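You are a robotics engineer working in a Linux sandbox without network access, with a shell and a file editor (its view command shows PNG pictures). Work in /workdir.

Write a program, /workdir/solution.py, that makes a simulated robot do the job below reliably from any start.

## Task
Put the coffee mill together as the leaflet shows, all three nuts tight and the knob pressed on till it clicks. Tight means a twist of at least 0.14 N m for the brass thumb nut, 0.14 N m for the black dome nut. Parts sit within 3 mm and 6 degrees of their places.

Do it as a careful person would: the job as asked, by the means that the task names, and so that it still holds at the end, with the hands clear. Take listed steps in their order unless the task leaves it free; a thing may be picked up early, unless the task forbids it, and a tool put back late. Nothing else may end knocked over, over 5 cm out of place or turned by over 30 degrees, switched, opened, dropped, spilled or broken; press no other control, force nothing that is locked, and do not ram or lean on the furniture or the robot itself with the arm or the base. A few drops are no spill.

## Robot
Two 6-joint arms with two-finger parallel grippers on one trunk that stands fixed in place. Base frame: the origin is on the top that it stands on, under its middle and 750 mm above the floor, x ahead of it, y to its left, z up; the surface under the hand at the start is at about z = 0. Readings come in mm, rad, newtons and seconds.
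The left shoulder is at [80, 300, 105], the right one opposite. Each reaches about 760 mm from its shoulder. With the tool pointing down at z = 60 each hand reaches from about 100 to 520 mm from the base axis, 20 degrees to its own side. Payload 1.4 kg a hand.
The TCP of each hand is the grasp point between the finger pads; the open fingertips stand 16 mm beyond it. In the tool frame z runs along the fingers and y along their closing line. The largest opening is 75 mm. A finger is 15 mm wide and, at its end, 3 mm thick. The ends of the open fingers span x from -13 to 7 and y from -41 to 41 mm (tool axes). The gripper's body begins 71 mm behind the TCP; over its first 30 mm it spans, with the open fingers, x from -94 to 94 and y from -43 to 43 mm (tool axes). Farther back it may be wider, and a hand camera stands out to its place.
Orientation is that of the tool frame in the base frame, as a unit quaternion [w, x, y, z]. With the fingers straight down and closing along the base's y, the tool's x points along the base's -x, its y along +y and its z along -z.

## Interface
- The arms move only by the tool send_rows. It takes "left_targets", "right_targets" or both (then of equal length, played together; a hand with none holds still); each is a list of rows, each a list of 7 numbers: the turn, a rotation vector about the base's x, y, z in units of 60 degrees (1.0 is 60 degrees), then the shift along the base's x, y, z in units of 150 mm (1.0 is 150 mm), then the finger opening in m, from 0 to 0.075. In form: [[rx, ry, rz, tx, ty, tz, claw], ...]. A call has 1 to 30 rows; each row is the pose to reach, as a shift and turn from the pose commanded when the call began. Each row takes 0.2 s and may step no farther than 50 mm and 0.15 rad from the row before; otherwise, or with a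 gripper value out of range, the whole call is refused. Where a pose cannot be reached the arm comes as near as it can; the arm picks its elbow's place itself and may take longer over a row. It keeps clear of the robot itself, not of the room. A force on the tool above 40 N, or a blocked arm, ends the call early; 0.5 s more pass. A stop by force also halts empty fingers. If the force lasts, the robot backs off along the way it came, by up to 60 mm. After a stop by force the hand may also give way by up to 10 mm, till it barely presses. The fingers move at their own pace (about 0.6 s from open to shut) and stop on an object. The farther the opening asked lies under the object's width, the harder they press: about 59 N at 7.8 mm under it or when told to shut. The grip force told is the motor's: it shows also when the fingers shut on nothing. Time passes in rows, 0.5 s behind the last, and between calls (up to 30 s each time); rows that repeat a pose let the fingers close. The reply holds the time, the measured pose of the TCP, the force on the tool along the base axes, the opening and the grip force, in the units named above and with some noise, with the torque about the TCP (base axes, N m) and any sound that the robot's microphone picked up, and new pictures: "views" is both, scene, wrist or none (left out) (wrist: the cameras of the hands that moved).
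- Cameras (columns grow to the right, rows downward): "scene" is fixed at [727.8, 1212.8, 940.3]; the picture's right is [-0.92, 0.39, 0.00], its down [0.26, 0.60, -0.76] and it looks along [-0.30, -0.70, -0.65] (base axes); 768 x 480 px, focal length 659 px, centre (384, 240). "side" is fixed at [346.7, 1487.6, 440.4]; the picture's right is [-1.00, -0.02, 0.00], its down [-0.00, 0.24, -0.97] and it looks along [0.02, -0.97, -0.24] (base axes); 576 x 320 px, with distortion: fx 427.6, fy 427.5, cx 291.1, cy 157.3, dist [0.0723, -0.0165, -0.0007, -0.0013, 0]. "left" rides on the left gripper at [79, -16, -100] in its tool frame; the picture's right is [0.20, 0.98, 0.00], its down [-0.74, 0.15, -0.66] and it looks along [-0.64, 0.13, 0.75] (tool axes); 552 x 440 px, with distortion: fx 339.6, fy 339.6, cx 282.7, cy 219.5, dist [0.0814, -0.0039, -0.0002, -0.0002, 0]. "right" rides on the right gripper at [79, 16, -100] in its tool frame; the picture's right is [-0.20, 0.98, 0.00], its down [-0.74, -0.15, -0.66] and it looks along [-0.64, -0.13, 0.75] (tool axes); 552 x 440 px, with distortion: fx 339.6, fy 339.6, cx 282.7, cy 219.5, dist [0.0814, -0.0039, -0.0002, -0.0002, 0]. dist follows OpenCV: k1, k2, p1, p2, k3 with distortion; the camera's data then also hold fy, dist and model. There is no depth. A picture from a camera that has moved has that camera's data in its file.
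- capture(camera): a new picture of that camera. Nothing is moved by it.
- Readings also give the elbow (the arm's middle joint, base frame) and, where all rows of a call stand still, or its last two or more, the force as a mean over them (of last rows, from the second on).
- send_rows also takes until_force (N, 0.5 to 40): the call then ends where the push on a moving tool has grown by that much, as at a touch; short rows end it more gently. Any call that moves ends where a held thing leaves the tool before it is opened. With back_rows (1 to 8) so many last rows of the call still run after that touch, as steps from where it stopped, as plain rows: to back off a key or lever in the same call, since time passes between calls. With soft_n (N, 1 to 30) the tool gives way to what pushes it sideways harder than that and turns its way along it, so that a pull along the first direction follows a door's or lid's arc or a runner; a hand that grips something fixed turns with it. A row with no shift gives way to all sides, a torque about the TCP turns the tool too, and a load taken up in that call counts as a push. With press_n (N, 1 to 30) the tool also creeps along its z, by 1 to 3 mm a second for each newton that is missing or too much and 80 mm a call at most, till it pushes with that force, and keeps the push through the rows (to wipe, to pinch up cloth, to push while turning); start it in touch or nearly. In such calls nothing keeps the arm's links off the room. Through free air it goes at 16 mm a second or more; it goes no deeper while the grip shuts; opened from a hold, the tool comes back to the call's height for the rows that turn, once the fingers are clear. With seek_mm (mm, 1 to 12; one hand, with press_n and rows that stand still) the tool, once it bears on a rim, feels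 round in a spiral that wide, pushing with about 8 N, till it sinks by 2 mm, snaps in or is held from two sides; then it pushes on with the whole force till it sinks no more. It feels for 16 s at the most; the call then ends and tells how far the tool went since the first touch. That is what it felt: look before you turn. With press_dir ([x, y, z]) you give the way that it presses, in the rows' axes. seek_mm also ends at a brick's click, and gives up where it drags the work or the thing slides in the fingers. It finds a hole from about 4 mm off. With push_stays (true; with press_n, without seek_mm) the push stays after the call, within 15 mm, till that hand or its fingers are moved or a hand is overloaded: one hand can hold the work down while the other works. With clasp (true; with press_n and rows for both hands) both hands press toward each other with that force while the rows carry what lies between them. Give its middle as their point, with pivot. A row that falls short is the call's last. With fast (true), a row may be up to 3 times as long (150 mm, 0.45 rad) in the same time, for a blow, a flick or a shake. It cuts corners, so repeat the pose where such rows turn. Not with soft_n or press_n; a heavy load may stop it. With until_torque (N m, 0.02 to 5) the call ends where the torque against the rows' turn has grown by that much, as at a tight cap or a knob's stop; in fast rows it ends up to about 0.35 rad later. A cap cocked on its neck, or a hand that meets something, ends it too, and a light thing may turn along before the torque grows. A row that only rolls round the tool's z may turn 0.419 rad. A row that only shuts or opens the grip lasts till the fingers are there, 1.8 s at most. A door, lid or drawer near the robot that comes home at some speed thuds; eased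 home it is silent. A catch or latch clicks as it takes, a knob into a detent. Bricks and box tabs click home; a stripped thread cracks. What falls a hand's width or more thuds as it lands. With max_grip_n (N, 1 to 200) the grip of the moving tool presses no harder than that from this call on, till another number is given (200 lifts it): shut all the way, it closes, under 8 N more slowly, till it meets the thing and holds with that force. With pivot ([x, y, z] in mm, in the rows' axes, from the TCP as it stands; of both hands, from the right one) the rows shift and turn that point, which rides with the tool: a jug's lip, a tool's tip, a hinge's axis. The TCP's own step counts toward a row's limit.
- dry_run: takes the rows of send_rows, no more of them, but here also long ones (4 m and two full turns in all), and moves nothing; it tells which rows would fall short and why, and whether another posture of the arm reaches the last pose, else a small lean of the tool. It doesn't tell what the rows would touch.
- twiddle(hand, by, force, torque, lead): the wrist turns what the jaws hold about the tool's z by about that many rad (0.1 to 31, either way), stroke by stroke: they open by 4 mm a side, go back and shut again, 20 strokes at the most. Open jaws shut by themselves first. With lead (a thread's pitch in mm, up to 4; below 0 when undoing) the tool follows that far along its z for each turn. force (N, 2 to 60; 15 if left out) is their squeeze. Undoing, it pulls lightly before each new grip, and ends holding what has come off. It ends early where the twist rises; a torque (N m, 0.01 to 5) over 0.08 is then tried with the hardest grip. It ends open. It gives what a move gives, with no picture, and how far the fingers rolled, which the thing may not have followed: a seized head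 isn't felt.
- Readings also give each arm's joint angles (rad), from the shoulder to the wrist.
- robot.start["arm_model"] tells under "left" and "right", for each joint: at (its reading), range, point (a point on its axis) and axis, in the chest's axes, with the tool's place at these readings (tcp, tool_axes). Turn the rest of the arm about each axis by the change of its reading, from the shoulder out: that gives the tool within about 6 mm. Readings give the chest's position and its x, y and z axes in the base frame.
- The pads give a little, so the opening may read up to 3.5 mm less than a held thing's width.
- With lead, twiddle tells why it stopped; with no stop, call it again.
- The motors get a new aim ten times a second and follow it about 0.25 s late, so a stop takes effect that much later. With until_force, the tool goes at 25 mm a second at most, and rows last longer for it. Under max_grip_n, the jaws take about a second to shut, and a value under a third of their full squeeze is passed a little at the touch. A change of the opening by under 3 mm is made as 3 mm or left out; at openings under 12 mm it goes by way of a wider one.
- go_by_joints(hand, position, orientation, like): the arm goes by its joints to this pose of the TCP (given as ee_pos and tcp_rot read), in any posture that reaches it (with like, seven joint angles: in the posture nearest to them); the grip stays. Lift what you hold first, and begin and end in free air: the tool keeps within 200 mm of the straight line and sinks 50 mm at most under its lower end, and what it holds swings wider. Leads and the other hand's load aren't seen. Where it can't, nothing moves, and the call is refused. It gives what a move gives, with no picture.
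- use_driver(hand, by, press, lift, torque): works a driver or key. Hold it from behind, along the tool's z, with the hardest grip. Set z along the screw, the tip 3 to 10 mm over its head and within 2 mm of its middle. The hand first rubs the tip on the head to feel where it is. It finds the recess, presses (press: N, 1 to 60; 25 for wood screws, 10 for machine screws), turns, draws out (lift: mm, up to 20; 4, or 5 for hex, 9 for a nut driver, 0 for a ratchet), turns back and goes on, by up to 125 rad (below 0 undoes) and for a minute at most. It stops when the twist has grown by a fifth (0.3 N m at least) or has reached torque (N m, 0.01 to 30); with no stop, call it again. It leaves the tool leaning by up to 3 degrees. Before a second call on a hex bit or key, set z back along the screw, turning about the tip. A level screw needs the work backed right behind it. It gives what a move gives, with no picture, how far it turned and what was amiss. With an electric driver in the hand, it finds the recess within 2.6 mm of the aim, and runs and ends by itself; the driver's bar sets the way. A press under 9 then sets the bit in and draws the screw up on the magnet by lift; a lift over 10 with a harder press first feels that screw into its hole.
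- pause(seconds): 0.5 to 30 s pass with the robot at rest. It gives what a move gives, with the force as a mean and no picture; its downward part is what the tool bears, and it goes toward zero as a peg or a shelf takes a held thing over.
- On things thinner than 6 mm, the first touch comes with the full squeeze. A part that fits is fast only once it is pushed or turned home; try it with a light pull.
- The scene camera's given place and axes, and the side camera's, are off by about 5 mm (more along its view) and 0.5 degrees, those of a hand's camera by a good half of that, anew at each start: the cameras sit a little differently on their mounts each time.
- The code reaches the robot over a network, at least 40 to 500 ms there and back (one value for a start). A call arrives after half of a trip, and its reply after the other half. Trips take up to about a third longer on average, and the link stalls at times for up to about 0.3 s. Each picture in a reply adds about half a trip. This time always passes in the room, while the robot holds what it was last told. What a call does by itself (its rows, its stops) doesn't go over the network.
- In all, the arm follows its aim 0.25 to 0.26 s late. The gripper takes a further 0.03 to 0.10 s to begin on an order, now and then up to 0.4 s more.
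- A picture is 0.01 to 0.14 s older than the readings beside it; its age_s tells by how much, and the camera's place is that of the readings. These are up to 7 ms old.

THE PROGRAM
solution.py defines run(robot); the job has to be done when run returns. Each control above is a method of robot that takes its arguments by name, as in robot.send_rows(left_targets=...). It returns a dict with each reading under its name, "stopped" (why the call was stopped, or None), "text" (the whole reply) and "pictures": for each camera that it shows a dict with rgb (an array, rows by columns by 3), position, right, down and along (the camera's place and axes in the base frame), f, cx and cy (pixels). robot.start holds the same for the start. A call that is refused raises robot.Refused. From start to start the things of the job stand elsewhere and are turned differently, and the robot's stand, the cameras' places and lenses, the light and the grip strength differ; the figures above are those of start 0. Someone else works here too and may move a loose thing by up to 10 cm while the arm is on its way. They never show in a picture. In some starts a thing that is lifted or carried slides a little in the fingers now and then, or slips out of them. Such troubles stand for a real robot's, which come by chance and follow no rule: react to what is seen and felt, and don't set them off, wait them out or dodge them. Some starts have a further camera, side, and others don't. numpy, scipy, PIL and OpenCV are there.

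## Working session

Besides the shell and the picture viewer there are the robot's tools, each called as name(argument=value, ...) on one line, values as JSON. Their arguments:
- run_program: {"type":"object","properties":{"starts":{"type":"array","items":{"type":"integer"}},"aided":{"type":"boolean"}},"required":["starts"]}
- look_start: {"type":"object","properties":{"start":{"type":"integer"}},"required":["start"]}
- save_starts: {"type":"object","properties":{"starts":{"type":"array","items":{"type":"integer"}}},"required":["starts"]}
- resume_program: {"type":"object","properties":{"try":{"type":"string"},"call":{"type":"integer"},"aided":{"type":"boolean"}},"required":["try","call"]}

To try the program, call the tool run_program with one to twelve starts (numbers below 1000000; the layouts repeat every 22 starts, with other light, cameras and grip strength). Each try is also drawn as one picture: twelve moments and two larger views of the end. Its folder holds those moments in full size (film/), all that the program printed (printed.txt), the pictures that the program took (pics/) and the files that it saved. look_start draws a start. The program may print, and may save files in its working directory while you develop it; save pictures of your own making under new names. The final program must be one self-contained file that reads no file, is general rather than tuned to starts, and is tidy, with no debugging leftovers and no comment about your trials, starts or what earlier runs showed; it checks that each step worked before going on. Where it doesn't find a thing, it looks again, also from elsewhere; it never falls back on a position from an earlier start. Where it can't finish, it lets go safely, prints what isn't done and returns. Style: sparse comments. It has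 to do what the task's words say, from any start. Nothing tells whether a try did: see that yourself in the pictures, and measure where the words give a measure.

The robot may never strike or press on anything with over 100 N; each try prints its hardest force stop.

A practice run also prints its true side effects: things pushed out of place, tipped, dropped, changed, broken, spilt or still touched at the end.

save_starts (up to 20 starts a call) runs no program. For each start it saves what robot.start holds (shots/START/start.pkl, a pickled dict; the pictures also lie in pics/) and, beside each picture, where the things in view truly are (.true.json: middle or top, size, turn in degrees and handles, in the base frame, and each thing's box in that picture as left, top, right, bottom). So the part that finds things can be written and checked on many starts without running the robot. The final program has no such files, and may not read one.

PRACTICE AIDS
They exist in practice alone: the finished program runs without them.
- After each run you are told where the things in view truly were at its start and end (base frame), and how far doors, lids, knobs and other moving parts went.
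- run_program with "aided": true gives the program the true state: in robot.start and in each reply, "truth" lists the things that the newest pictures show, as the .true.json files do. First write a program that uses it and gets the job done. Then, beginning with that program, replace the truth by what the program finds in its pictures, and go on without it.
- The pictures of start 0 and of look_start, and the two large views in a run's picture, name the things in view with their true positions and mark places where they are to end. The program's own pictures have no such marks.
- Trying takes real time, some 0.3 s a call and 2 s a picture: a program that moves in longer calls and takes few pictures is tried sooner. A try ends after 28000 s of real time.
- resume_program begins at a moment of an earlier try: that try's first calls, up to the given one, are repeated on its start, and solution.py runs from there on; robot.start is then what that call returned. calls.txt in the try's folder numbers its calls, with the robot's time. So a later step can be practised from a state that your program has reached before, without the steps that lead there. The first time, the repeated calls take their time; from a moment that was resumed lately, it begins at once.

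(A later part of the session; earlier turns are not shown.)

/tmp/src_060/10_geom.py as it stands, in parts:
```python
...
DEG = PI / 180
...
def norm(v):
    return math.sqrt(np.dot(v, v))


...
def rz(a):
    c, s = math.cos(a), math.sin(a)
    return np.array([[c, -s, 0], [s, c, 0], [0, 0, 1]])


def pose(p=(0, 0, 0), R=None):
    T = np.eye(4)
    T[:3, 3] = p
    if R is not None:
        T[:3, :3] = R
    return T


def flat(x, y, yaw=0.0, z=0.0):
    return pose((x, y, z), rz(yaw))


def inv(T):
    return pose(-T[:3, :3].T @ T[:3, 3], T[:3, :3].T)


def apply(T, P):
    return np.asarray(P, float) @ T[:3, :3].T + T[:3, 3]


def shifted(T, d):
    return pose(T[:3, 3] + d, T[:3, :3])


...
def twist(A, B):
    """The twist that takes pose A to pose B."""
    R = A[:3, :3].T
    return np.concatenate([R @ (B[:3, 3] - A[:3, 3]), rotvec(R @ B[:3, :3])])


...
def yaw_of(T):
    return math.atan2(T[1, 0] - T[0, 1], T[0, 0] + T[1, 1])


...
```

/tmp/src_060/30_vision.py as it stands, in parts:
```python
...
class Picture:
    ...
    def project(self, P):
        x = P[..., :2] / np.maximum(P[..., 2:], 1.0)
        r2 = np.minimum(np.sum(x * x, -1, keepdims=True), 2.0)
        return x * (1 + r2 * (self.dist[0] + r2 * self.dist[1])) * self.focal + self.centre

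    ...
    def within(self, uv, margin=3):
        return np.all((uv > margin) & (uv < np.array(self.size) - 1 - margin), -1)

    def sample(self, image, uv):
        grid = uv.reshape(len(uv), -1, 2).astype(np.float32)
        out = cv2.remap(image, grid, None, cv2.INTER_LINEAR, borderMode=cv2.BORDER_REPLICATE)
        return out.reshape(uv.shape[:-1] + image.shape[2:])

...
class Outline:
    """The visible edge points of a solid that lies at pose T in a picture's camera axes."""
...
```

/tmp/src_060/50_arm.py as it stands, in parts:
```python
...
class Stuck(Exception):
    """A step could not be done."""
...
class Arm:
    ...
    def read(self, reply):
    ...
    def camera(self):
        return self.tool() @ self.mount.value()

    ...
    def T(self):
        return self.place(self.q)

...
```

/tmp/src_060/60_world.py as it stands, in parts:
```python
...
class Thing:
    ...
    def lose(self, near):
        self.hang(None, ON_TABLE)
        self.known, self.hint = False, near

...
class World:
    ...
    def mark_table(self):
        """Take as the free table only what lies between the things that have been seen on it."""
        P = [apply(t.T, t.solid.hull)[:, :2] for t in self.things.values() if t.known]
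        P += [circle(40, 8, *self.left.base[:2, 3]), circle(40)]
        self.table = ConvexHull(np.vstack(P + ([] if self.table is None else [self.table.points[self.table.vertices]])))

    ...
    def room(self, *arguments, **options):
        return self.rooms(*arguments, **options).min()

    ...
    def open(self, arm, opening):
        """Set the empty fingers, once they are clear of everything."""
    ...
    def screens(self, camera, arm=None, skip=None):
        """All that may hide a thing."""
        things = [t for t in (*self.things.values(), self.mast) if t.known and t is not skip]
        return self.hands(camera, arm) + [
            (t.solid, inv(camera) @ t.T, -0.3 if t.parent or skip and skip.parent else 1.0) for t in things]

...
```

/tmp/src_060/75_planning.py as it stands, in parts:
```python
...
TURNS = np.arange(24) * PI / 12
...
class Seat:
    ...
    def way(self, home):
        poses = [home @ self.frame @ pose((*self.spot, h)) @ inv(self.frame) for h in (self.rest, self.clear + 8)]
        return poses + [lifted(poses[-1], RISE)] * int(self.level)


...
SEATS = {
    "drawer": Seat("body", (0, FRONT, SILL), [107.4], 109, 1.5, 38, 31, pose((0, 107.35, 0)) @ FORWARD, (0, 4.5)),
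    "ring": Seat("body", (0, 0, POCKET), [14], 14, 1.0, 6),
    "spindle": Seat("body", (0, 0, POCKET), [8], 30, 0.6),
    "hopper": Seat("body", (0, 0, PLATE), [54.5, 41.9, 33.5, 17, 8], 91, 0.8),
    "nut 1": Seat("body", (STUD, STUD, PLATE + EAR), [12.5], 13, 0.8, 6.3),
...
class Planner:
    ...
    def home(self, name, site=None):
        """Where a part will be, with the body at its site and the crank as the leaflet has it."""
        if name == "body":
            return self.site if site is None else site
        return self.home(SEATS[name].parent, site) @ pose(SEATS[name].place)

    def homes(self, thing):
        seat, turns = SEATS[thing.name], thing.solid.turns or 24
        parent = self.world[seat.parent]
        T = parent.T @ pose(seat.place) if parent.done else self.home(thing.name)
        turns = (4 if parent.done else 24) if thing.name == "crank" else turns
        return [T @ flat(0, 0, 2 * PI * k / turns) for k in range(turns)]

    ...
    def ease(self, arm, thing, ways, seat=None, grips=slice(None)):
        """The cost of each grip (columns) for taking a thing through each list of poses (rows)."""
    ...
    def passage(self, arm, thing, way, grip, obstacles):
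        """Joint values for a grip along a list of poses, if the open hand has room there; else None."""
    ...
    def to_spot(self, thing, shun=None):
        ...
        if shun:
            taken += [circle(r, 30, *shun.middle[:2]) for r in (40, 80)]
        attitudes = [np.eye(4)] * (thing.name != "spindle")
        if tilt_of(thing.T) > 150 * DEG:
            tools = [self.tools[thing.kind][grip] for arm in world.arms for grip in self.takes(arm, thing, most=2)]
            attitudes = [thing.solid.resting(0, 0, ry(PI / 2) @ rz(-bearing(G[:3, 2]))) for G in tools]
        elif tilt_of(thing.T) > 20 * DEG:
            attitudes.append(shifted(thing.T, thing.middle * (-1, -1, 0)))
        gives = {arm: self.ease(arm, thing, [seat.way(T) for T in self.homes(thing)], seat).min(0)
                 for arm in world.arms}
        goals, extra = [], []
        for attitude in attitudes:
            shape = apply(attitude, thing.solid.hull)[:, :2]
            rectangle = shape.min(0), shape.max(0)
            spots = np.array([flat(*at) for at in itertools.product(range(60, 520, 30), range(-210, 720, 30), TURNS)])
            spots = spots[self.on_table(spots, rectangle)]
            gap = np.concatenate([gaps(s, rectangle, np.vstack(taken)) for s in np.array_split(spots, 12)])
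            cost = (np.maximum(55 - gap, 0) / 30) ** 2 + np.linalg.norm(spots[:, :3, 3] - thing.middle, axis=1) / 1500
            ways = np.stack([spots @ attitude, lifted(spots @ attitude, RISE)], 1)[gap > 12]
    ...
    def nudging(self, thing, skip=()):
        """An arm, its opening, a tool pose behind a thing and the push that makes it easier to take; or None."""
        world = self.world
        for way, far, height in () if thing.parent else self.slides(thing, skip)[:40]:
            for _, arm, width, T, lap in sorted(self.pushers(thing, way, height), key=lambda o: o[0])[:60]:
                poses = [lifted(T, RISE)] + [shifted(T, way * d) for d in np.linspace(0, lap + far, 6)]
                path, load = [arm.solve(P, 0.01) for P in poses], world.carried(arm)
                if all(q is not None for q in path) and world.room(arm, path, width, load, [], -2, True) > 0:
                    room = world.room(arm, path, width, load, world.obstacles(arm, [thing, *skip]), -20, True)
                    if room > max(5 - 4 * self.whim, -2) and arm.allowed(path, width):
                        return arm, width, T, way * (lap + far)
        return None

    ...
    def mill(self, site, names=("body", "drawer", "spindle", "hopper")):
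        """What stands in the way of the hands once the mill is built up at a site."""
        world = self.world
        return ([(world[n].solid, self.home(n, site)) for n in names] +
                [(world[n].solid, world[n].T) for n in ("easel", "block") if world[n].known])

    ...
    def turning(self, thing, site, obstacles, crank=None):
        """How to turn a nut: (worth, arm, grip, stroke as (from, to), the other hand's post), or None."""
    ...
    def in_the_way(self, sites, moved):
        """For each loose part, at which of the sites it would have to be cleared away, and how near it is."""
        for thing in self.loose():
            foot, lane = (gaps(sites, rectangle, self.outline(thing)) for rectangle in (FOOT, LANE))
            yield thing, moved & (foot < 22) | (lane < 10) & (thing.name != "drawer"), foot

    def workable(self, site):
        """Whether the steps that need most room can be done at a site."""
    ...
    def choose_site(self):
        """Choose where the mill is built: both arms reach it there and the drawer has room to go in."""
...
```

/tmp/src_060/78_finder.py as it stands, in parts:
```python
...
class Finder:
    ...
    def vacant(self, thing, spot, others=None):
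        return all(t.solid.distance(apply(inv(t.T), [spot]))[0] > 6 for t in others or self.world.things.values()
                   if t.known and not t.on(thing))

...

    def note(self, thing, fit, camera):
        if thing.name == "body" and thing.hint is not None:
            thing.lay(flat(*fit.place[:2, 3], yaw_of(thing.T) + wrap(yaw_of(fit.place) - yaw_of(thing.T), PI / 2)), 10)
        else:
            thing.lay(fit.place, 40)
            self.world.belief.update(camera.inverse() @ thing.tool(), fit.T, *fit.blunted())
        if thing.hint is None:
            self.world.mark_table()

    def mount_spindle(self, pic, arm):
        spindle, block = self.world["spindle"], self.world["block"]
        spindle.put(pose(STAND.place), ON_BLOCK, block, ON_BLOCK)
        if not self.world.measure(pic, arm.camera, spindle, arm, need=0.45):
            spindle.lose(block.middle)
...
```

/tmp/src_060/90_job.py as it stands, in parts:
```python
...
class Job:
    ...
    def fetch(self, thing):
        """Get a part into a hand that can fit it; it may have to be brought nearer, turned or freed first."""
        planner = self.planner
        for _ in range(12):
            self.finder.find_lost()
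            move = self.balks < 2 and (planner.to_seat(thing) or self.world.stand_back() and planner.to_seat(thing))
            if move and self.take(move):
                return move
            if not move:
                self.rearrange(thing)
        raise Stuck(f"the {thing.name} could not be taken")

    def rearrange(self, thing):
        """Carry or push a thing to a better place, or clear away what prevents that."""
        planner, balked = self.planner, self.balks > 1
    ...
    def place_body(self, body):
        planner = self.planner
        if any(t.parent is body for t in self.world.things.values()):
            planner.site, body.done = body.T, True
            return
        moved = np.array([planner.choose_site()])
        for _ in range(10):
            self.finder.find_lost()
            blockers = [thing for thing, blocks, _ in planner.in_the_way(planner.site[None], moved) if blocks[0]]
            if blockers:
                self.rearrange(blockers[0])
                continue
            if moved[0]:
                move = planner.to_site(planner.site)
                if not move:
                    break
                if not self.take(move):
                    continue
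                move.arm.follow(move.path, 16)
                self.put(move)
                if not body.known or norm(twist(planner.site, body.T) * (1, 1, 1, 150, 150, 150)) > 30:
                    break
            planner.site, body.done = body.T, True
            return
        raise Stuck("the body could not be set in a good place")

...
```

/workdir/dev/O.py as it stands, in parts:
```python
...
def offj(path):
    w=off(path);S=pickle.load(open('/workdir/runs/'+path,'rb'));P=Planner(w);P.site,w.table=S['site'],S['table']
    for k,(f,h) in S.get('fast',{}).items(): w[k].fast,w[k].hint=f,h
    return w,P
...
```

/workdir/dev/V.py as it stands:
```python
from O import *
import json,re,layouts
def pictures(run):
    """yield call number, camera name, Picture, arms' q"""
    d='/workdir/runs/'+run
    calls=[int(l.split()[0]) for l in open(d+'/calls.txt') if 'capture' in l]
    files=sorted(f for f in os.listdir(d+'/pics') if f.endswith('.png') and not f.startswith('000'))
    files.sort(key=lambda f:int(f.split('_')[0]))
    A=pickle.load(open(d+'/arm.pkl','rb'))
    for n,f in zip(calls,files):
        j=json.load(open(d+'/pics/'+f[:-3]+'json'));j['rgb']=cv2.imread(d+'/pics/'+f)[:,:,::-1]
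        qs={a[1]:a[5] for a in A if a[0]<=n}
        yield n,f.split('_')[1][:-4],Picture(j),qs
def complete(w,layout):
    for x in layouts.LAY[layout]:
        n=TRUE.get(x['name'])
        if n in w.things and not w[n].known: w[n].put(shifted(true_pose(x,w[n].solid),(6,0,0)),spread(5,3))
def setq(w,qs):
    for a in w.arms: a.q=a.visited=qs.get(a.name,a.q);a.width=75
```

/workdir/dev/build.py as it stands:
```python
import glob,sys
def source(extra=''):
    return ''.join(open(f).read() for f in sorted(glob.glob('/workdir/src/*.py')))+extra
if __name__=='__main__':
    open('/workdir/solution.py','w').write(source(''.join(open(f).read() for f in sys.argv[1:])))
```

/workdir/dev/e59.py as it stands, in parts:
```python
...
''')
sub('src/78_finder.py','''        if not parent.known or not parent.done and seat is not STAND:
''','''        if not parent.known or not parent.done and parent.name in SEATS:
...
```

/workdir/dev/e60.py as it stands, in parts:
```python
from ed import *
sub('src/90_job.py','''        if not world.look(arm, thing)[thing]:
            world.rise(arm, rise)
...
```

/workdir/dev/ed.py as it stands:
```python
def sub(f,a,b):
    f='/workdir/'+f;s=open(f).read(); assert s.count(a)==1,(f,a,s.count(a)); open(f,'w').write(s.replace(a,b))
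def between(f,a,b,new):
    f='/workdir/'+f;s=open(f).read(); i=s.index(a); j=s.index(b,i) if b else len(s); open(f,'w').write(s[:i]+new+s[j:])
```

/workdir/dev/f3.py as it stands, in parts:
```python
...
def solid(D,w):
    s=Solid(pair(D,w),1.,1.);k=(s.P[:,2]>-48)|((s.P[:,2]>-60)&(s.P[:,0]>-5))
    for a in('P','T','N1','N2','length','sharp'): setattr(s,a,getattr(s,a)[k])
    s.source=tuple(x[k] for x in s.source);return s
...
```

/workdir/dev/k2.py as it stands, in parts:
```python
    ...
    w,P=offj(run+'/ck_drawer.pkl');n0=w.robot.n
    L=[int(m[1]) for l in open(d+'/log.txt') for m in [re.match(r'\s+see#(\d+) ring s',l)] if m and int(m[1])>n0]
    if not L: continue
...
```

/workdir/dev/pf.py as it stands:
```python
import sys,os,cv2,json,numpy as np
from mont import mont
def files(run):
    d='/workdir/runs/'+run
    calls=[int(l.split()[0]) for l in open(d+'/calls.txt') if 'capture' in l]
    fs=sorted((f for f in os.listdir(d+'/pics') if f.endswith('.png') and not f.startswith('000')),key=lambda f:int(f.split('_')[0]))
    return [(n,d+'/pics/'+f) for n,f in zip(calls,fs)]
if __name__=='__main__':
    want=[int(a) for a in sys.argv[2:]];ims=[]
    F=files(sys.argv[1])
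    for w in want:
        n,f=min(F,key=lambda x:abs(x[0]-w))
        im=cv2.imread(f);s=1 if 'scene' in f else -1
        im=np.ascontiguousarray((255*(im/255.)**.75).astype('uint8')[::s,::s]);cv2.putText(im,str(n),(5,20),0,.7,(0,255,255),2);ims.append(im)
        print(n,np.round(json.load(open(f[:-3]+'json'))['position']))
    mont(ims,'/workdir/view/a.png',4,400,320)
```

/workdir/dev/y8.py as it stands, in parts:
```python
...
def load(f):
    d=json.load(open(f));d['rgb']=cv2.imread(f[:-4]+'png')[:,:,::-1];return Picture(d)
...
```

View /workdir/view/b.png

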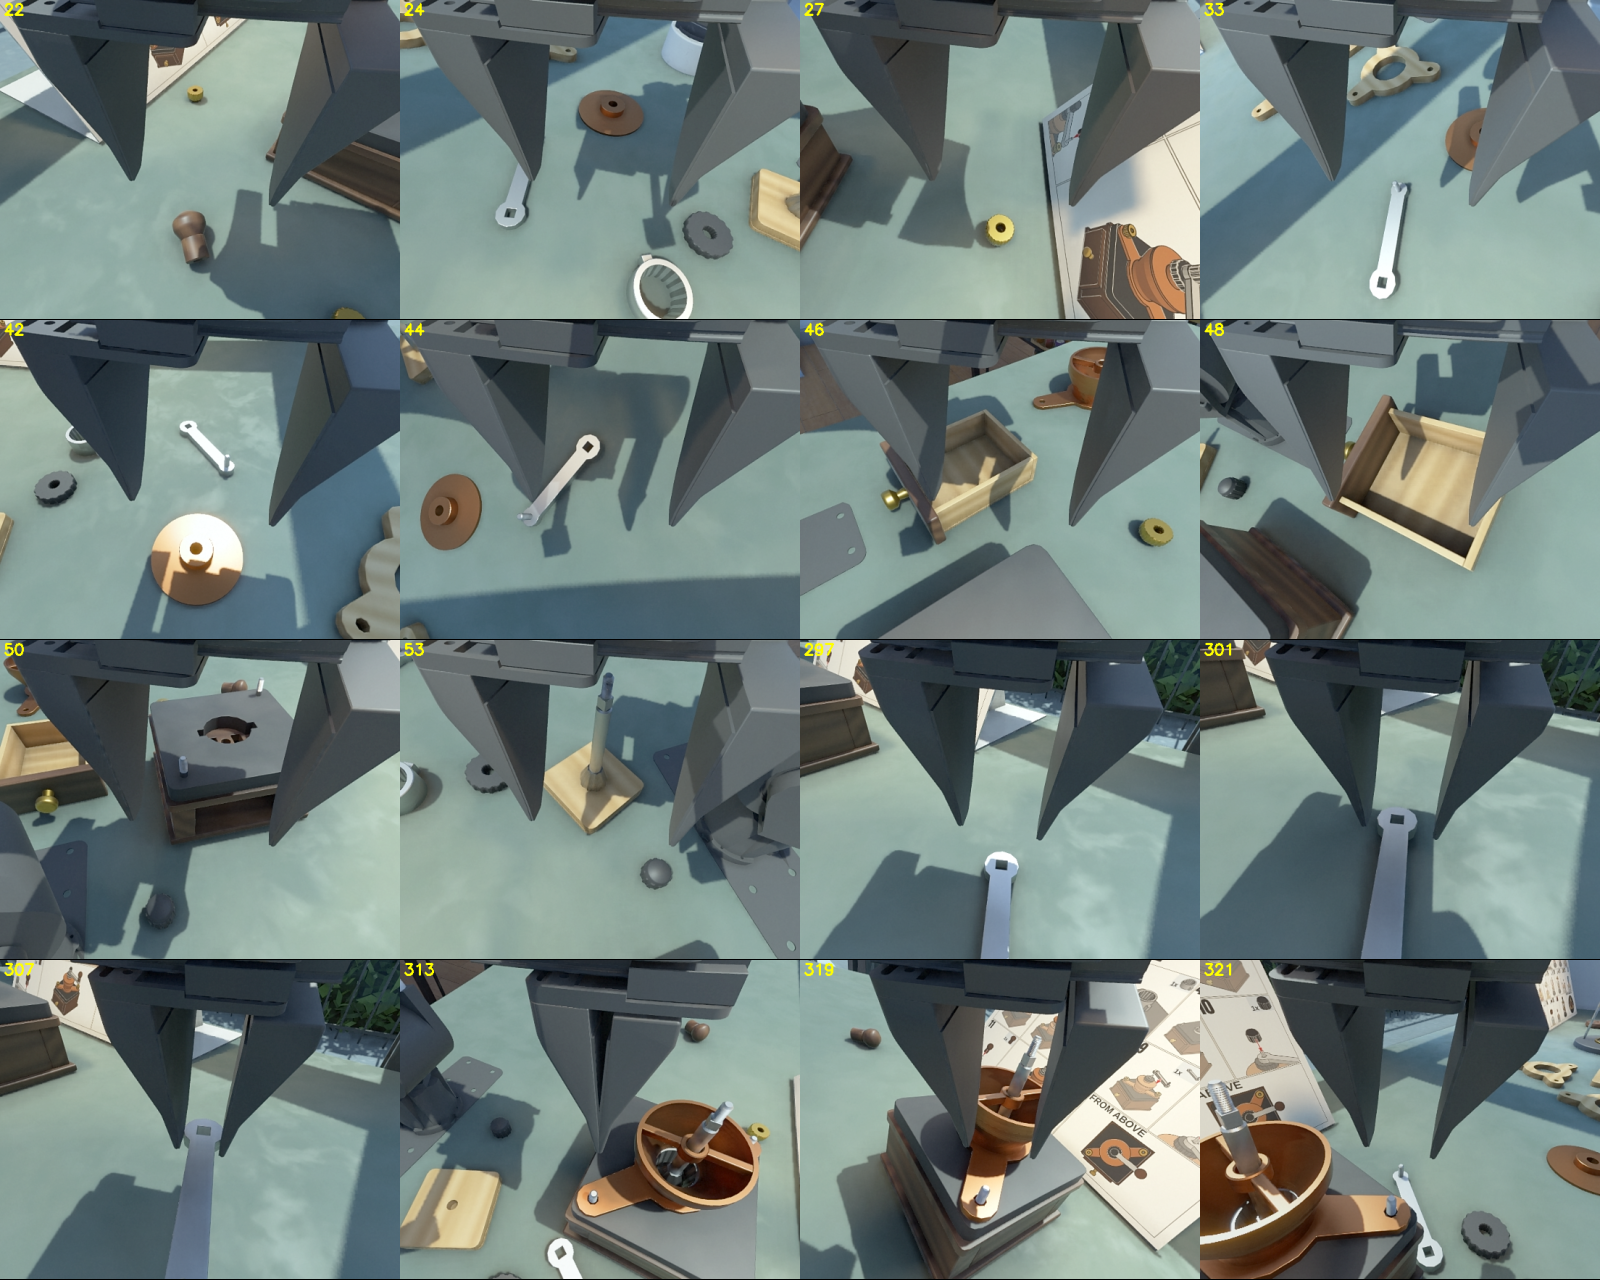

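```bash
cd /workdir/dev; awk '$1>=263 && $1<=292 {printf "%s:%s:%s ", $1,$2,substr($4,1,3)}' ../runs/060_start389/calls.txt; echo; python - <<'E'
from pf import *
F=files('060_start389')
P=[(n,f.split('_')[-1][0],tuple(int(v) for v in json.load(open(f[:-3]+'json'))['position'])) for n,f in F]
for i,(n,c,p) in enumerate(P):
    if n>100 and (p[2]>260 or c!='l'): print(P[i-2],P[i-1],P[i])
E
python pf.py 060_start389 94 117 153 263 272 278 282 292 >/dev/null; sed -n '1,/def boards/p' ../src/70_search.py
```

```text
263:651.2:cap 264:652.6:sen 265:653.7:sen 266:655.7:sen 267:658.0:sen 268:658.8:go_ 269:661.1:sen 270:664.6:sen 271:667.6:sen 272:667.8:cap 273:677.0:sen 274:678.7:dry 275:678.8:dry 276:680.5:sen 277:684.5:sen 278:684.6:cap 279:686.5:sen 280:686.7:cap 281:689.6:sen 282:689.7:cap 283:691.4:sen 284:692.4:sen 285:693.5:sen 286:695.1:sen 287:697.6:sen 288:698.4:go_ 289:701.3:sen 290:705.3:sen 291:708.9:sen 292:709.0:cap 
(280, 'l', (199, 286, 58)) (282, 'l', (199, 286, 39)) (292, 'l', (429, 213, 308))
(698, 'l', (315, 342, 173)) (700, 'l', (316, 342, 151)) (710, 'l', (185, 141, 296))
(726, 'l', (211, 311, 175)) (732, 'l', (212, 313, 176)) (739, 'r', (273, 199, 88))
(732, 'l', (212, 313, 176)) (739, 'r', (273, 199, 88)) (741, 'r', (274, 195, 72))
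(739, 'r', (273, 199, 88)) (741, 'r', (274, 195, 72)) (743, 'r', (272, 194, 53))
(741, 'r', (274, 195, 72)) (743, 'r', (272, 194, 53)) (749, 'r', (273, 192, 91))
(743, 'r', (272, 194, 53)) (749, 'r', (273, 192, 91)) (751, 'r', (216, 184, 86))
(749, 'r', (273, 192, 91)) (751, 'r', (216, 184, 86)) (757, 'r', (221, 192, 94))
(1547, 'l', (233, 197, 166)) (1553, 'l', (233, 197, 168)) (1559, 'r', (278, 145, 109))
(1553, 'l', (233, 197, 168)) (1559, 'r', (278, 145, 109)) (1561, 'r', (278, 144, 83))
(1559, 'r', (278, 145, 109)) (1561, 'r', (278, 144, 83)) (1563, 'r', (278, 146, 68))
(1561, 'r', (278, 144, 83)) (1563, 'r', (278, 146, 68)) (1569, 'r', (272, 136, 105))
(1563, 'r', (278, 146, 68)) (1569, 'r', (272, 136, 105)) (1571, 'r', (302, -157, 100))
(1569, 'r', (272, 136, 105)) (1571, 'r', (302, -157, 100)) (1577, 'r', (304, -153, 100))
(1571, 'r', (302, -157, 100)) (1577, 'r', (304, -153, 100)) (1583, 'r', (316, -156, 128))
(1577, 'r', (304, -153, 100)) (1583, 'r', (316, -156, 128)) (1585, 'r', (316, -154, 105))
(1583, 'r', (316, -156, 128)) (1585, 'r', (316, -154, 105)) (1587, 'r', (316, -153, 83))
(1585, 'r', (316, -154, 105)) (1587, 'r', (316, -153, 83)) (1593, 'r', (314, -155, 125))
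(1587, 'r', (316, -153, 83)) (1593, 'r', (314, -155, 125)) (1595, 'r', (370, -125, 126))
(1593, 'r', (314, -155, 125)) (1595, 'r', (370, -125, 126)) (1601, 'r', (370, -125, 128))
(1595, 'r', (370, -125, 126)) (1601, 'r', (370, -125, 128)) (1607, 'r', (389, -137, 163))
(1601, 'r', (370, -125, 128)) (1607, 'r', (389, -137, 163)) (1609, 'r', (388, -136, 138))
(1607, 'r', (389, -137, 163)) (1609, 'r', (388, -136, 138)) (1611, 'r', (386, -137, 119))
(1609, 'r', (388, -136, 138)) (1611, 'r', (386, -137, 119)) (1615, 'r', (387, -136, 159))
(1611, 'r', (386, -137, 119)) (1615, 'r', (387, -136, 159)) (1617, 'r', (334, -156, 158))
(1615, 'r', (387, -136, 159)) (1617, 'r', (334, -156, 158)) (1623, 'r', (335, -156, 161))
(1617, 'r', (334, -156, 158)) (1623, 'r', (335, -156, 161)) (1629, 'r', (414, -120, 164))
(1623, 'r', (335, -156, 161)) (1629, 'r', (414, -120, 164)) (1631, 'r', (414, -120, 143))
(1629, 'r', (414, -120, 164)) (1631, 'r', (414, -120, 143)) (1633, 'r', (415, -119, 123))
(1631, 'r', (414, -120, 143)) (1633, 'r', (415, -119, 123)) (1639, 'r', (410, -119, 162))
(1633, 'r', (415, -119, 123)) (1639, 'r', (410, -119, 162)) (1641, 'r', (351, -205, 157))
(1639, 'r', (410, -119, 162)) (1641, 'r', (351, -205, 157)) (1647, 'r', (352, -205, 158))
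(1641, 'r', (351, -205, 157)) (1647, 'r', (352, -205, 158)) (1653, 'r', (351, -286, 172))
(1647, 'r', (352, -205, 158)) (1653, 'r', (351, -286, 172)) (1655, 'r', (349, -285, 148))
(1653, 'r', (351, -286, 172)) (1655, 'r', (349, -285, 148)) (1657, 'r', (349, -284, 128))
# ---------------------------------------------------------------- finding things

GLARE = (-0.09, 0.03, 0.35)
TINTS = {  # how much greener, warmer and brighter than the table round it a thing looks
    "body": [(-0.08, 0.05, -0.15), (-0.07, 0.2, -0.55)],
    "drawer": [(-0.03, 0.48, 0.05), (-0.05, 0.35, -0.5)], "hopper": [(-0.11, 0.8, -0.7), (-0.09, 0.5, -0.4)],
    "lid": [(-0.08, 0.7, -0.3), (-0.06, 0.45, 0.2), GLARE], "block": [(-0.03, 0.36, 0.22)],
    "spindle": [(-0.04, 0.05, -0.3), GLARE], "crank": [(-0.08, 0, 0), GLARE], "ring": [(-0.05, 0, -0.2), GLARE],
    "wheel": [(-0.08, 0.02, -0.25)], "knob": [(-0.11, 0.34, -0.52)], "dome": [(-0.07, 0, -0.5)],
    "nut": [(0.09, 0.55, -0.15), (0, 0.3, 0.3), GLARE]}
GREEN = 2.0
DRAWINGS = [(-162, 217), (-40, 42), (115, 48)]
BLANKS = [(-175, 258), (-100, 258), (-110, 170), (-105, 45), (25, 45), (-90, 75), (60, 45), (185, 25), (180, 80)]


class View:
    """A picture of a hand's camera or the scene camera, with where the robot was when it was taken."""

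    def __init__(self, world, pic, arm=None):
        self.world, self.pic, self.arm, then = world, pic, arm, arm and arm.camera()
        self.source = (lambda: then) if arm else world.scene.value
        self.rigid = world.hands(self.camera, arm)
        self.robot = np.zeros(pic.size[::-1], np.uint8)
        columns = [(*a.base[:2, 3], z, 42) for a in world.arms for z in (0, 50, 100)]
        columns += [(0, 0, z, 52) for z in (0, 40)] + [(*p, 25) for p in np.linspace(*POLE, 20)]
        for plate in (rounded(38, 103, 5) + a.base[:2, 3] - (5, 0) for a in world.arms):
            self.cover(self.robot, apply(inv(self.camera), np.c_[plate, np.zeros(len(plate))]))
        for *p, radius in np.vstack([columns] + [outer_balls(a, a.q, a.width) for a in world.arms if a is not arm]):
            C = apply(inv(self.camera), p)
            if C[2] > 1.5 * radius:
                cv2.circle(self.robot, pic.project(C).astype(int).tolist(), int(radius * pic.focal[0] / C[2]), 1, -1)

    @property
    def camera(self):
        return self.source().T

    def screens(self, thing):
        return self.rigid + [(t.solid, inv(self.camera) @ t.T, 1.0) for t in self.world.things.values()
                             if t.known and not t.on(thing)]

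    def cover(self, mask, P):
        if np.any(P[:, 2] > 25):
            cv2.fillConvexPoly(mask, cv2.convexHull(self.pic.project(P[P[:, 2] > 25]).astype(np.int32)), 1)

    def bare(self, thing):
        """Which pixels show neither the robot nor anything known."""
        taken = self.robot.copy()
        for solid, T, _ in self.screens(thing):
            self.cover(taken, apply(T, solid.shell))
        return 1 - cv2.dilate(taken, np.ones((3, 3)))

    def spots(self, thing, bare, centre, reach, count):
        """Places within reach of a centre where the table has a patch of a thing's size and tint."""
        solid = thing.solid
        size = min(solid.hi[:2] - solid.lo[:2]) / 2
        fine = math.ceil(size / 15)
        n = math.ceil((reach + 2.5 * size) / (size / 4))
        ticks = (np.arange(-n * fine, n * fine) + 0.5) * size / 4 / fine
        level = np.full((len(ticks),) * 2, min(solid.middle[2] * 1.2, 1.3 * size))
        P = np.dstack([*np.meshgrid(centre[0] + ticks, centre[1] + ticks), level])
        C = apply(inv(self.camera), P)
        uv = self.pic.project(C)
        valid = self.pic.within(uv) & (C[..., 2] > 50) & (self.pic.sample(bare, uv) > 0)
        if valid.sum() < 10:
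            return []
        patch = self.pic.sample(self.pic.tints, uv)
        green = np.percentile(patch[valid, 0], 75)
        patch[~valid] = np.median(patch[valid & (np.abs(patch[..., 0] - green) <= 1)], 0)
        patch, P = (cv2.resize(a, (2 * n, 2 * n), interpolation=cv2.INTER_AREA) for a in (patch, P))
        table = cv2.medianBlur(np.clip(patch * 8 + (128, 128, 0), 0, 255).astype(np.uint8), 21) / 8 - (16, 16, 0)
        change = cv2.GaussianBlur(patch - table, (0, 0), 2)
        scores = []
        for tint in TINTS[thing.kind] / TINT_SPREAD:
            along = change @ unit(tint)
            aside = np.linalg.norm(change - along[..., None] * unit(tint), axis=2)
            scores.append(np.tanh(along / norm(tint)) - 0.5 * aside / norm(tint))
        score = np.max(scores, 0) - 0.2 * np.maximum(0.6 * green - table[..., 0], 0)
        score[np.linalg.norm(P[..., :2] - centre[:2], axis=2) > reach] = -1
        return [P[int(v) + n, int(u) + n, :2] for value, (u, v) in peaks(score, count, 4) if value > 0.1]

    def boards(self, easel, centre, reach, count):
```

View /workdir/view/a.png

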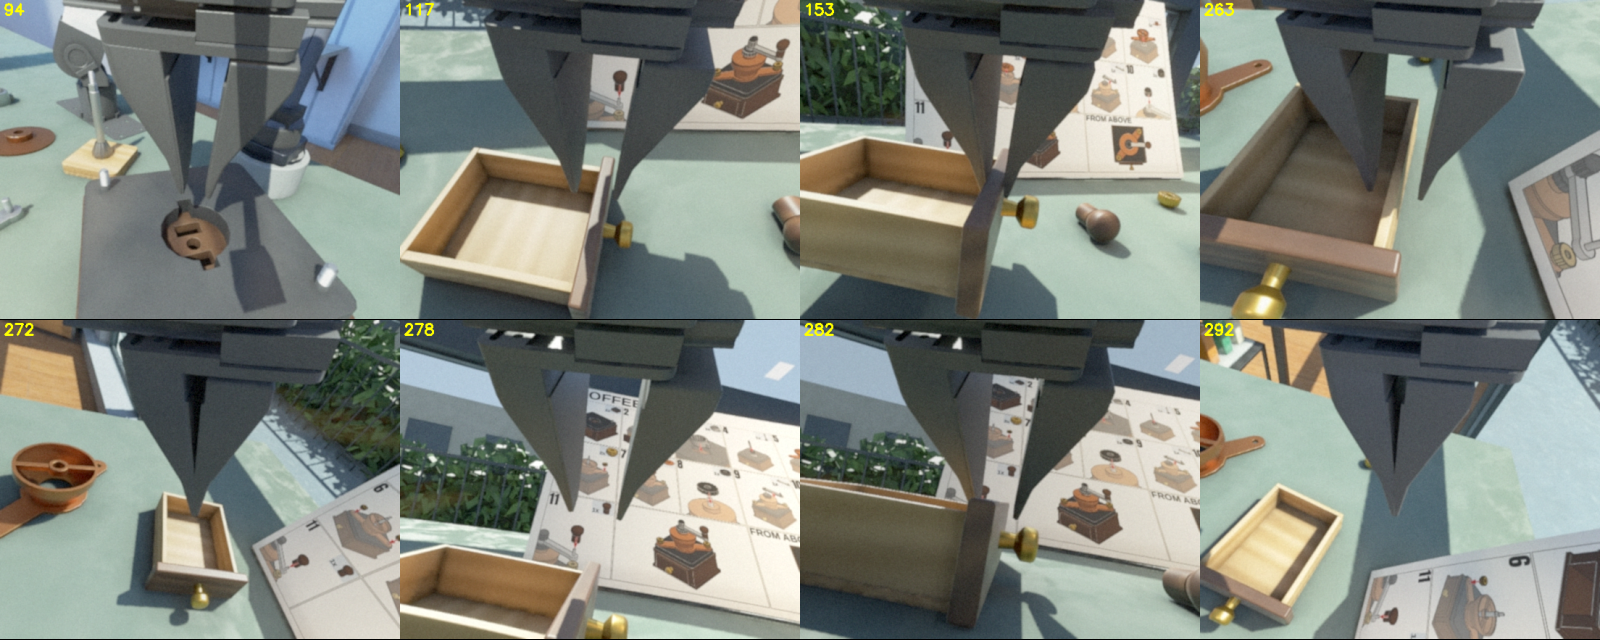

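```bash
cd /workdir; sed -n '/def sightings/,$p' src/70_search.py; sed -n '/def workable/,/def choose_site/p' src/75_planning.py; grep -n -A6 "def tints" src/30_vision.py; grep -n "^TINT_SPREAD" src/*.py; grep -n "    def " src/70_search.py
```

```text
    def sightings(self, thing, centre, reach, count):
        """The best fit at each of the likeliest spots, best first. Only what has been lost may have tipped over."""
        bare, solid = self.bare(thing), thing.solid
        stances = solid.stances[:1 if thing.hint is None else None]
        fits = (best_of(self.examine(thing, spot, bare, solid.attitudes(stance)) for stance in stances)
                for spot in self.spots(thing, bare, centre, reach, count))
        return sorted(filter(None, fits), key=lambda f: -f.worth)

    def closely(self, thing, spot, reach):
        """Sightings near a spot, each tried again in all its turns."""
        bare, solid = self.bare(thing), thing.solid
        fits, found = self.sightings(thing, spot, reach, 3), []
        fits.append(self.examine(thing, spot[:2], bare, solid.attitudes(solid.stances[0])))
        for fit in sorted(filter(None, fits), key=lambda f: -f.worth):
            if fit.worth > 0 and all(norm(fit.spot - other.spot) > 0.6 * solid.radius for other in found):
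                attitudes = solid.attitudes(solid.level(fit.place))
                found.append(best_of([fit, self.examine(thing, fit.spot[:2], bare, attitudes, 0.15)]))
        return found


def best_of(fits):
    return max(filter(None, fits), key=lambda f: f.worth, default=None)

    def workable(self, site):
        """Whether the steps that need most room can be done at a site."""
        world, obstacles = self.world, self.mill(site, ["body"])
        drawer, seat = world["drawer"], SEATS["drawer"]
        way = seat.way(self.home("drawer", site))
        if not any(self.passage(arm, drawer, way, grip, obstacles) for arm in world.arms
                   for grip in np.flatnonzero(np.isfinite(self.ease(arm, drawer, [way], seat)[0]))):
            return False
        plans = (self.turning(world[name], site, self.mill(site)) for name in ("dome", "nut 1", "nut 2"))
        return all(plan and plan[0] > 65 * DEG for plan in plans)

    def choose_site(self):
24:    def tints(self):
25-        """How green, warm and bright each pixel is."""
26-        r, g, b = np.moveaxis(self.tone, 2, 0)
27-        return np.dstack([g - (r + b) / 2, r - b, (r + g + b) / 3]) / TINT_SPREAD.astype(np.float32)
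28-
29-    def project(self, P):
30-        x = P[..., :2] / np.maximum(P[..., 2:], 1.0)
src/30_vision.py:4:TINT_SPREAD = vec(0.025, 0.13, 0.25)
19:    def __init__(self, world, pic, arm=None):
34:    def camera(self):
37:    def screens(self, thing):
41:    def cover(self, mask, P):
45:    def bare(self, thing):
52:    def spots(self, thing, bare, centre, reach, count):
81:    def boards(self, easel, centre, reach, count):
111:    def refine(self, thing, T, screens, width):
121:    def flaw(self, thing, T, bare):
141:    def examine(self, thing, spot, bare, attitudes, slide=0.6):
166:    def sightings(self, thing, centre, reach, count):
174:    def closely(self, thing, spot, reach):
```

```bash
cd /workdir/dev; cat > t61.py <<'E'
from V import *
import glob,time
def grips(w,P,site):
    d,seat=w['drawer'],SEATS['drawer'];way=seat.way(P.home('drawer',site))
    ob=P.mill(site,('body',))
    return [sum(bool(P.passage(a,d,way,g,ob)) for g in np.flatnonzero(np.isfinite(P.ease(a,d,[way],seat)[0]))) for a in w.arms]
for f in sorted(glob.glob('../runs/05[28]_*/ck_body.pkl')):
    w,P=offj(f[8:]);b=w['body'];t=time.time()
    print(f[17:20],np.round(b.T[:2,3]),round(yaw_of(b.T)/DEG),bool(P.workable(b.T)),grips(w,P,b.T),round(time.time()-t,1),end=' | ')
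w,P=offj('058_start367/ck_body.pkl');print()
for x,y in ((194,38),(200,38),(188,38),(194,44),(194,32),(200,44),(206,38)):
    print(x,y,grips(w,P,flat(x,y,-120*DEG)),end='; ')
E
timeout 400 python t61.py
```

```text
194 38 [1, 0]; 200 38 [1, 0]; 188 38 [0, 0]; 194 44 [0, 0]; 194 32 [1, 0]; 200 44 [0, 0]; 206 38 [2, 0]; 
```

```bash
cd /workdir/dev; sed -i "s#'../runs/05\[28\]_\*/ck_body.pkl'#'/workdir/runs/05[28]_*/ck_body.pkl'#; s#f\[8:\]#f[14:]#; s#f\[17:20\]#f[23:26]#" t61.py; timeout 500 python t61.py | head -1; sed -n '111,164p' ../src/70_search.py; sed -n '5,23p' ../src/30_vision.py
```

```text
352 [448. 196.] -42 True [6, 0] 3.0 | 353 [335. 313.] -180 True [7, 0] 2.9 | 354 [407. 217.] -135 True [9, 0] 2.9 | 355 [338. 326.] 15 True [7, 0] 2.9 | 356 [305. 378.] -15 True [9, 0] 3.0 | 357 [396. 152.] -143 True [10, 0] 2.9 | 358 [308.  41.] -45 True [5, 20] 3.0 | 359 [335. 274.] -180 True [7, 0] 3.0 | 360 [280. 102.] 135 True [7, 0] 3.1 | 361 [301.  14.] 135 True [5, 0] 2.7 | 362 [392. 113.] -129 True [20, 0] 2.9 | 363 [178.  75.] 0 True [12, 12] 3.0 | 364 [250. 106.] 89 True [9, 0] 2.8 | 365 [346. 165.] 120 True [4, 0] 2.8 | 366 [316. 194.] 0 True [6, 6] 2.9 | 367 [195.  44.] -121 False [0, 0] 1.1 | 368 [366. 149.] -15 True [5, 13] 2.9 | 369 [336. 311.] -180 True [7, 0] 2.9 | 370 [204.  63.] 0 True [10, 8] 2.9 | 371 [367. 246.] -149 True [8, 0] 3.0 | 372 [331. 231.] -15 True [7, 0] 2.9 | 373 [403. 209.] 123 True [3, 0] 2.7 | 376 [410. 216.] -150 True [8, 0] 2.9 | 379 [396. 154.] -143 True [10, 0] 2.9 | 
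    def refine(self, thing, T, screens, width):
        A, solid = adjoint(inv(T)), thing.solid
        cov = A @ self.world.belief.spread(self.source()) @ A.T + solid.sliding(self.camera @ T, 30, 10)
        cov += spread(0.5, 0.5)
        fit = Fit(self.pic, solid, T, T, cov, screens, (width, 2.5, 1.5, 1.0))
        odd = surprise(cov, twist(T, fit.T), *fit.blunted()) if fit.shown else 0
        fit.place = self.camera @ fit.T
        fit.worth = fit.score / solid.crisp ** 0.5 - 0.07 * math.log1p(odd / 6) - 0.2 * max(0.8 - fit.part, 0)
        return fit

    def flaw(self, thing, T, bare):
        """How badly the colours inside and round an outline suit a thing that lies on the table."""
        pic, solid = self.pic, thing.solid
        uv = pic.project(apply(T, solid.hull))
        pad = 7 + 0.05 * np.ptp(uv, axis=0).max()
        uv = np.stack(np.meshgrid(*np.linspace(uv.min(0) - pad, uv.max(0) + pad, 30).T), -1).reshape(-1, 2)
        uv = uv[pic.within(uv) & (pic.sample(bare, uv) > 0)]
        far = norm(apply(T, solid.middle))
        P, eye, pixel = apply(inv(T), pic.rays(uv) * (far + 2 * solid.radius)), inv(T)[:3, 3], far / pic.focal[0]
        inside, around = solid.hides(P, eye), solid.hides(P, eye, pad * pixel) & ~solid.hides(P, eye, 2.5 * pixel)
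        if inside.sum() < 5 or around.sum() < 5:
            return 1.0
        slopes = [pic.sample(pic.tone, uv[around] + d) - pic.sample(pic.tone, uv[around] - d) for d in np.eye(2)]
        busy = max(np.median(np.hypot(*np.mean(slopes, 2))) - 0.045, 0)
        inside, around = pic.sample(pic.tints, uv[inside]), pic.sample(pic.tints, uv[around])
        table, lit = np.median(around, 0), np.median(around[around[:, 2] >= np.percentile(around[:, 2], 75)], 0)
        miss = (cdist(np.median(inside, 0) - [table, lit], TINTS[thing.kind] / TINT_SPREAD).min(1) + (0, 0.5)).min()
        mixed = np.mean((np.abs(around[:, 0] - table[0]) > 1.4) | (around[:, 1] > table[1] + 2))
        return 0.1 * max(miss - 1.3, 0) + 0.4 * mixed + 0.15 * max(GREEN - table[0], 0) + 2.5 * busy

    def examine(self, thing, spot, bare, attitudes, slide=0.6):
        """The best fit of a thing that lies in one of the attitudes near a spot of the table, or None."""
        pic, solid, camera, starts = self.pic, thing.solid, self.camera, []
        back = inv(camera)
        middle = apply(back, (*spot, solid.middle[2]))
        pixels = solid.radius * pic.focal[0] / norm(middle)
        screens = [s for s in self.screens(thing) if overlaps(solid, pose(middle - solid.middle), *s[:2])]
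        for R in attitudes:
            T = back @ solid.resting(*spot, R)
            line = Outline(pic, solid, T, screens, 120 if slide > 0.2 else 300)
            score = line.slide(T, int(4 + slide * pixels), min(5, 1 + int(slide * pixels / 18)))
            for value, shift in peaks(score, 2) if line.shown > 0.4 * line.whole else ():
                ray = camera[:3, :3] @ pic.rays(pic.project(apply(T, solid.middle)) + shift)
                drop = apply(camera @ T, solid.middle)[2] - camera[2, 3]
                starts.append((value, back @ solid.resting(*(camera[:3, 3] + ray * drop / ray[2])[:2], R)))
        starts = sorted(starts, key=lambda s: -s[0])[:min(6, 1 + len(attitudes))]
        fits = [self.refine(thing, T, screens, 2 + pixels / 25) for _, T in starts]
        fits = [fit for fit in fits if fit.part > 0.4]
        for fit in fits:
            lay = thing.hint is not None and thing.hint[2] < solid.radius
            tipped = lay and abs(tilt_of(fit.place) - tilt_of(thing.T)) > 25 * DEG
            fit.worth -= self.flaw(thing, fit.T, bare) + 0.08 * tipped
            fit.spot = apply(fit.place, solid.middle)
        return best_of(fits)


class Picture:
    def __init__(self, data):
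        self.rgb = np.ascontiguousarray(data["rgb"])
        self.size = self.rgb.shape[1::-1]
        self.focal = vec(data["f"], data.get("fy", data["f"]))
        self.centre = vec(data["cx"], data["cy"])
        self.dist = np.array(data.get("dist", np.zeros(5)), float)
        u, _, v = np.linalg.svd(np.array([data["right"], data["down"], data["along"]], float).T)
        self.given = pose(data["position"], u @ v)

    @property
    @functools.lru_cache(1)
    def tone(self):
        return cv2.GaussianBlur(np.log(self.rgb.astype(np.float32) + 24), (0, 0), 0.6)

    @property
    @functools.lru_cache(1)
```

```bash
cd /workdir; cat > dev/e61.py <<'E'
from ed import *
between('src/75_planning.py','    def workable(self, site):','        plans = (self.turning(','''    def admits_drawer(self, site):
        drawer, seat, obstacles = self.world["drawer"], SEATS["drawer"], self.mill(site, ["body"])
        way = seat.way(self.home("drawer", site))
        return any(self.passage(arm, drawer, way, grip, obstacles) for arm in self.world.arms
                   for grip in np.flatnonzero(np.isfinite(self.ease(arm, drawer, [way], seat)[0])))

    def workable(self, site):
        """Whether the steps that need most room can be done at a site, even if the body stands a little off it."""
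        margin = 8 * (self.whim < 2)
        if not all(self.admits_drawer(shifted(site, margin * rz(turn)[:, 0])) for turn in TURNS[::6]):
            return False
        world = self.world
''')
sub('src/75_planning.py','''        world = self.world
        plans = (self.turning(world[name], site,''','''        plans = (self.turning(self.world[name], site,''')
sub('src/90_job.py','''                if not body.known or norm(twist(planner.site, body.T) * (1, 1, 1, 150, 150, 150)) > 30:
                    break
''','''                astray = norm(twist(planner.site, body.T) * (1, 1, 1, 150, 150, 150)) > 30
                if not body.known or astray or not planner.admits_drawer(body.T):
                    break
''')
sub('src/90_job.py','''                self.rearrange(thing)
        raise Stuck(f"the {thing.name} could not be taken")
''','''                self.rearrange(thing)
        if thing.name == "drawer":
            self.world["body"].done = False
        raise Stuck(f"the {thing.name} could not be taken")
''')
sub('src/78_finder.py','''    def note(self, thing, fit, camera):
''','''    def note(self, thing, fit, camera):
        """Note where a thing lies. Anything smaller that was seen within it was only a piece of it."""
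''')
sub('src/78_finder.py','''        if thing.hint is None:
            self.world.mark_table()
''','''        if thing.hint is None:
            for other in self.world.things.values():
                smaller = other.known and not other.parent and other.solid.radius < thing.solid.radius
                if smaller and not self.vacant(other, other.middle, [thing]):
                    other.lose(None)
            self.world.mark_table()
''')
E
PYTHONPATH=dev python dev/e61.py; python dev/build.py; head -5 dev/O.py; cd dev; cat > t62.py <<'E'
from V import *
import glob,time
for f in sorted(glob.glob('/workdir/runs/05[28]_*/ck_body.pkl')):
    w,P=offj(f[14:]);b=w['body'];P.whim=0
    print(f[23:26],int(P.workable(b.T)),end=' | ',flush=True)
print()
for f in sorted(glob.glob('/workdir/runs/0[3-5]*/ck_survey.pkl')):
    if int(f.split('start')[1].split('/')[0])%22==15:
        try:
            w,P=offj(f[14:]);P.whim=0;t=time.time();m=P.choose_site()
            print(f[14:26],m,np.round(P.site[:2,3]),round(yaw_of(P.site)/DEG),[t.name for t,b,_ in P.in_the_way(P.site[None],np.array([m])) if b[0]],round(time.time()-t),flush=True)
        except Exception as e: print(f,repr(e))
E
cat > t63.py <<'E'
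from V import *
from pf import files
import glob
def green(pic,solid,T):
    uv=pic.project(apply(T,solid.middle+.75*(solid.skin-solid.middle)))
    if pic.within(uv).mean()<.9: return None
    return round(float(np.percentile(pic.sample(pic.tints,uv)[:,0],80)),1)
R={'nut':[],'bare':[]}
for d in sorted(glob.glob('/workdir/runs/05[28]_*')+glob.glob('/workdir/runs/041_*')):
    run=d[14:];log=open(d+'/log.txt').read();F=files(run)
    for ck in ('hopper','nut 1','nut 2'):
        m=re.search(f'== CK {ck} call (\\d+)',log)
        p=[x for x in (f'{run}/ck_{ck}.pkl',f'{run}/ck_{ck.replace(" ","")}.pkl',f'{run}/ck_{ck.replace(" ","_")}.pkl') if os.path.exists('/workdir/runs/'+x)]
        if not m or not p: continue
        w,P=offj(p[0]);n,f=[x for x in F if x[0]<=int(m[1])][-1]
        j=json.load(open(f[:-3]+'json'));j['rgb']=cv2.imread(f)[:,:,::-1];pic=Picture(j)
        arm=w.left if 'left' in f else w.right
        for name in ('nut 1','nut 2'):
            if name==ck or not w[name].done:
                T=inv(arm.camera().T)@w['body'].T@pose(SEATS[name].place)
                line=Outline(pic,w[name].solid,T,w.screens(arm.camera().T,arm,w[name]))
                g=green(pic,w[name].solid,T)
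                if g is not None and line.shown>.4*line.whole: R['nut' if name==ck else 'bare'].append(g)
for k in R: print(k,sorted(R[k]))
E
(timeout 540 python t62.py > /tmp/t62.txt 2>&1 &) ; timeout 540 python t63.py; sleep 100; cat /tmp/t62.txt
```

```text
from S import *
os.makedirs('/tmp/off',exist_ok=True);os.chdir('/tmp/off')
exec(open('/workdir/dev/H.py').read())
P_=print
class Fake:
352 1 | 353 1 | 354 1 | 355 1 | 356 1 | 357 1 | 358 1 | 359 1 | 360 1 | 361 1 | 362 1 | 363 1 | 364 1 | 365 1 | 366 1 | 367 0 | 368 1 | 369 1 | 370 1 | 371 1 | 372 1 | 373 1 | 376 1 | 379 1 | 
038_start323 True [201.  35.] -120 [] 5
058_start367 True [182.  26.] 165 [] 6
Traceback (most recent call last):
  File "/workdir/dev/t63.py", line 10, in <module>
    run=d[14:];log=open(d+'/log.txt').read();F=files(run)
                                               ~~~~~^^^^^
  File "/workdir/dev/pf.py", line 6, in files
    fs=sorted((f for f in os.listdir(d+'/pics') if f.endswith('.png') and not f.startswith('000')),key=lambda f:int(f.split('_')[0]))
                          ~~~~~~~~~~^^^^^^^^^^^
FileNotFoundError: [Errno 2] No such file or directory: '/workdir/runs/041_start332/pics'
```

```bash
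cd /workdir; cat > dev/e62.py <<'E'
from ed import *
between('src/75_planning.py','    def admits_drawer(self, site):','        plans = (self.turning(','''    def drawer_grips(self, arm, site):
        """The cost of each grip for putting the drawer in at a site; infinite where the hand has no room."""
        drawer, seat, obstacles = self.world["drawer"], SEATS["drawer"], self.mill(site, ["body"])
        way = seat.way(self.home("drawer", site))
        return np.array([cost if np.isfinite(cost) and self.passage(arm, drawer, way, grip, obstacles) else np.inf
                         for grip, cost in enumerate(self.ease(arm, drawer, [way], seat)[0])])

    def admits_drawer(self, site, grips=1):
        return any(np.isfinite(self.drawer_grips(arm, site)).sum() >= grips for arm in self.world.arms)

    def workable(self, site):
        """Whether the steps that need most room can be done at a site, even if the body stands a little off it."""
        margin, grips = (8, 3) if self.whim < 2 else (0, 1)
        if not all(self.admits_drawer(shifted(site, margin * rz(turn)[:, 0]), grips) for turn in TURNS[::6]):
            return False
''')
sub('src/75_planning.py','''        gives = {arm: self.ease(arm, thing, [seat.way(T) for T in self.homes(thing)], seat).min(0)
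                 for arm in world.arms}
''','''        gives = {arm: self.drawer_grips(arm, self.site) if thing.name == "drawer" else
                 self.ease(arm, thing, [seat.way(T) for T in self.homes(thing)], seat).min(0) for arm in world.arms}
''')
E
PYTHONPATH=dev python dev/e62.py; python dev/build.py; cd dev; sed -i "s#+glob.glob('/workdir/runs/041_\*')##" t63.py; (timeout 540 python t62.py > /tmp/t62.txt 2>&1; echo end >> /tmp/t62.txt) & timeout 540 python t63.py; wait; cat /tmp/t62.txt
```

```text
352 1 | 353 1 | 354 1 | 355 1 | 356 1 | 357 1 | 358 1 | 359 1 | 360 1 | 361 1 | 362 1 | 363 1 | 364 1 | 365 1 | 366 1 | 367 0 | 368 1 | 369 1 | 370 1 | 371 1 | 372 1 | 373 0 | 376 1 | 379 1 | 
038_start323 True [182.  26.] 165 [] 6
058_start367 True [182.  26.] 165 [] 6
end
Traceback (most recent call last):
  File "/workdir/dev/t63.py", line 10, in <module>
    run=d[14:];log=open(d+'/log.txt').read();F=files(run)
                                               ~~~~~^^^^^
  File "/workdir/dev/pf.py", line 6, in files
    fs=sorted((f for f in os.listdir(d+'/pics') if f.endswith('.png') and not f.startswith('000')),key=lambda f:int(f.split('_')[0]))
                          ~~~~~~~~~~^^^^^^^^^^^
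FileNotFoundError: [Errno 2] No such file or directory: '/workdir/runs/052_start352/pics'
```

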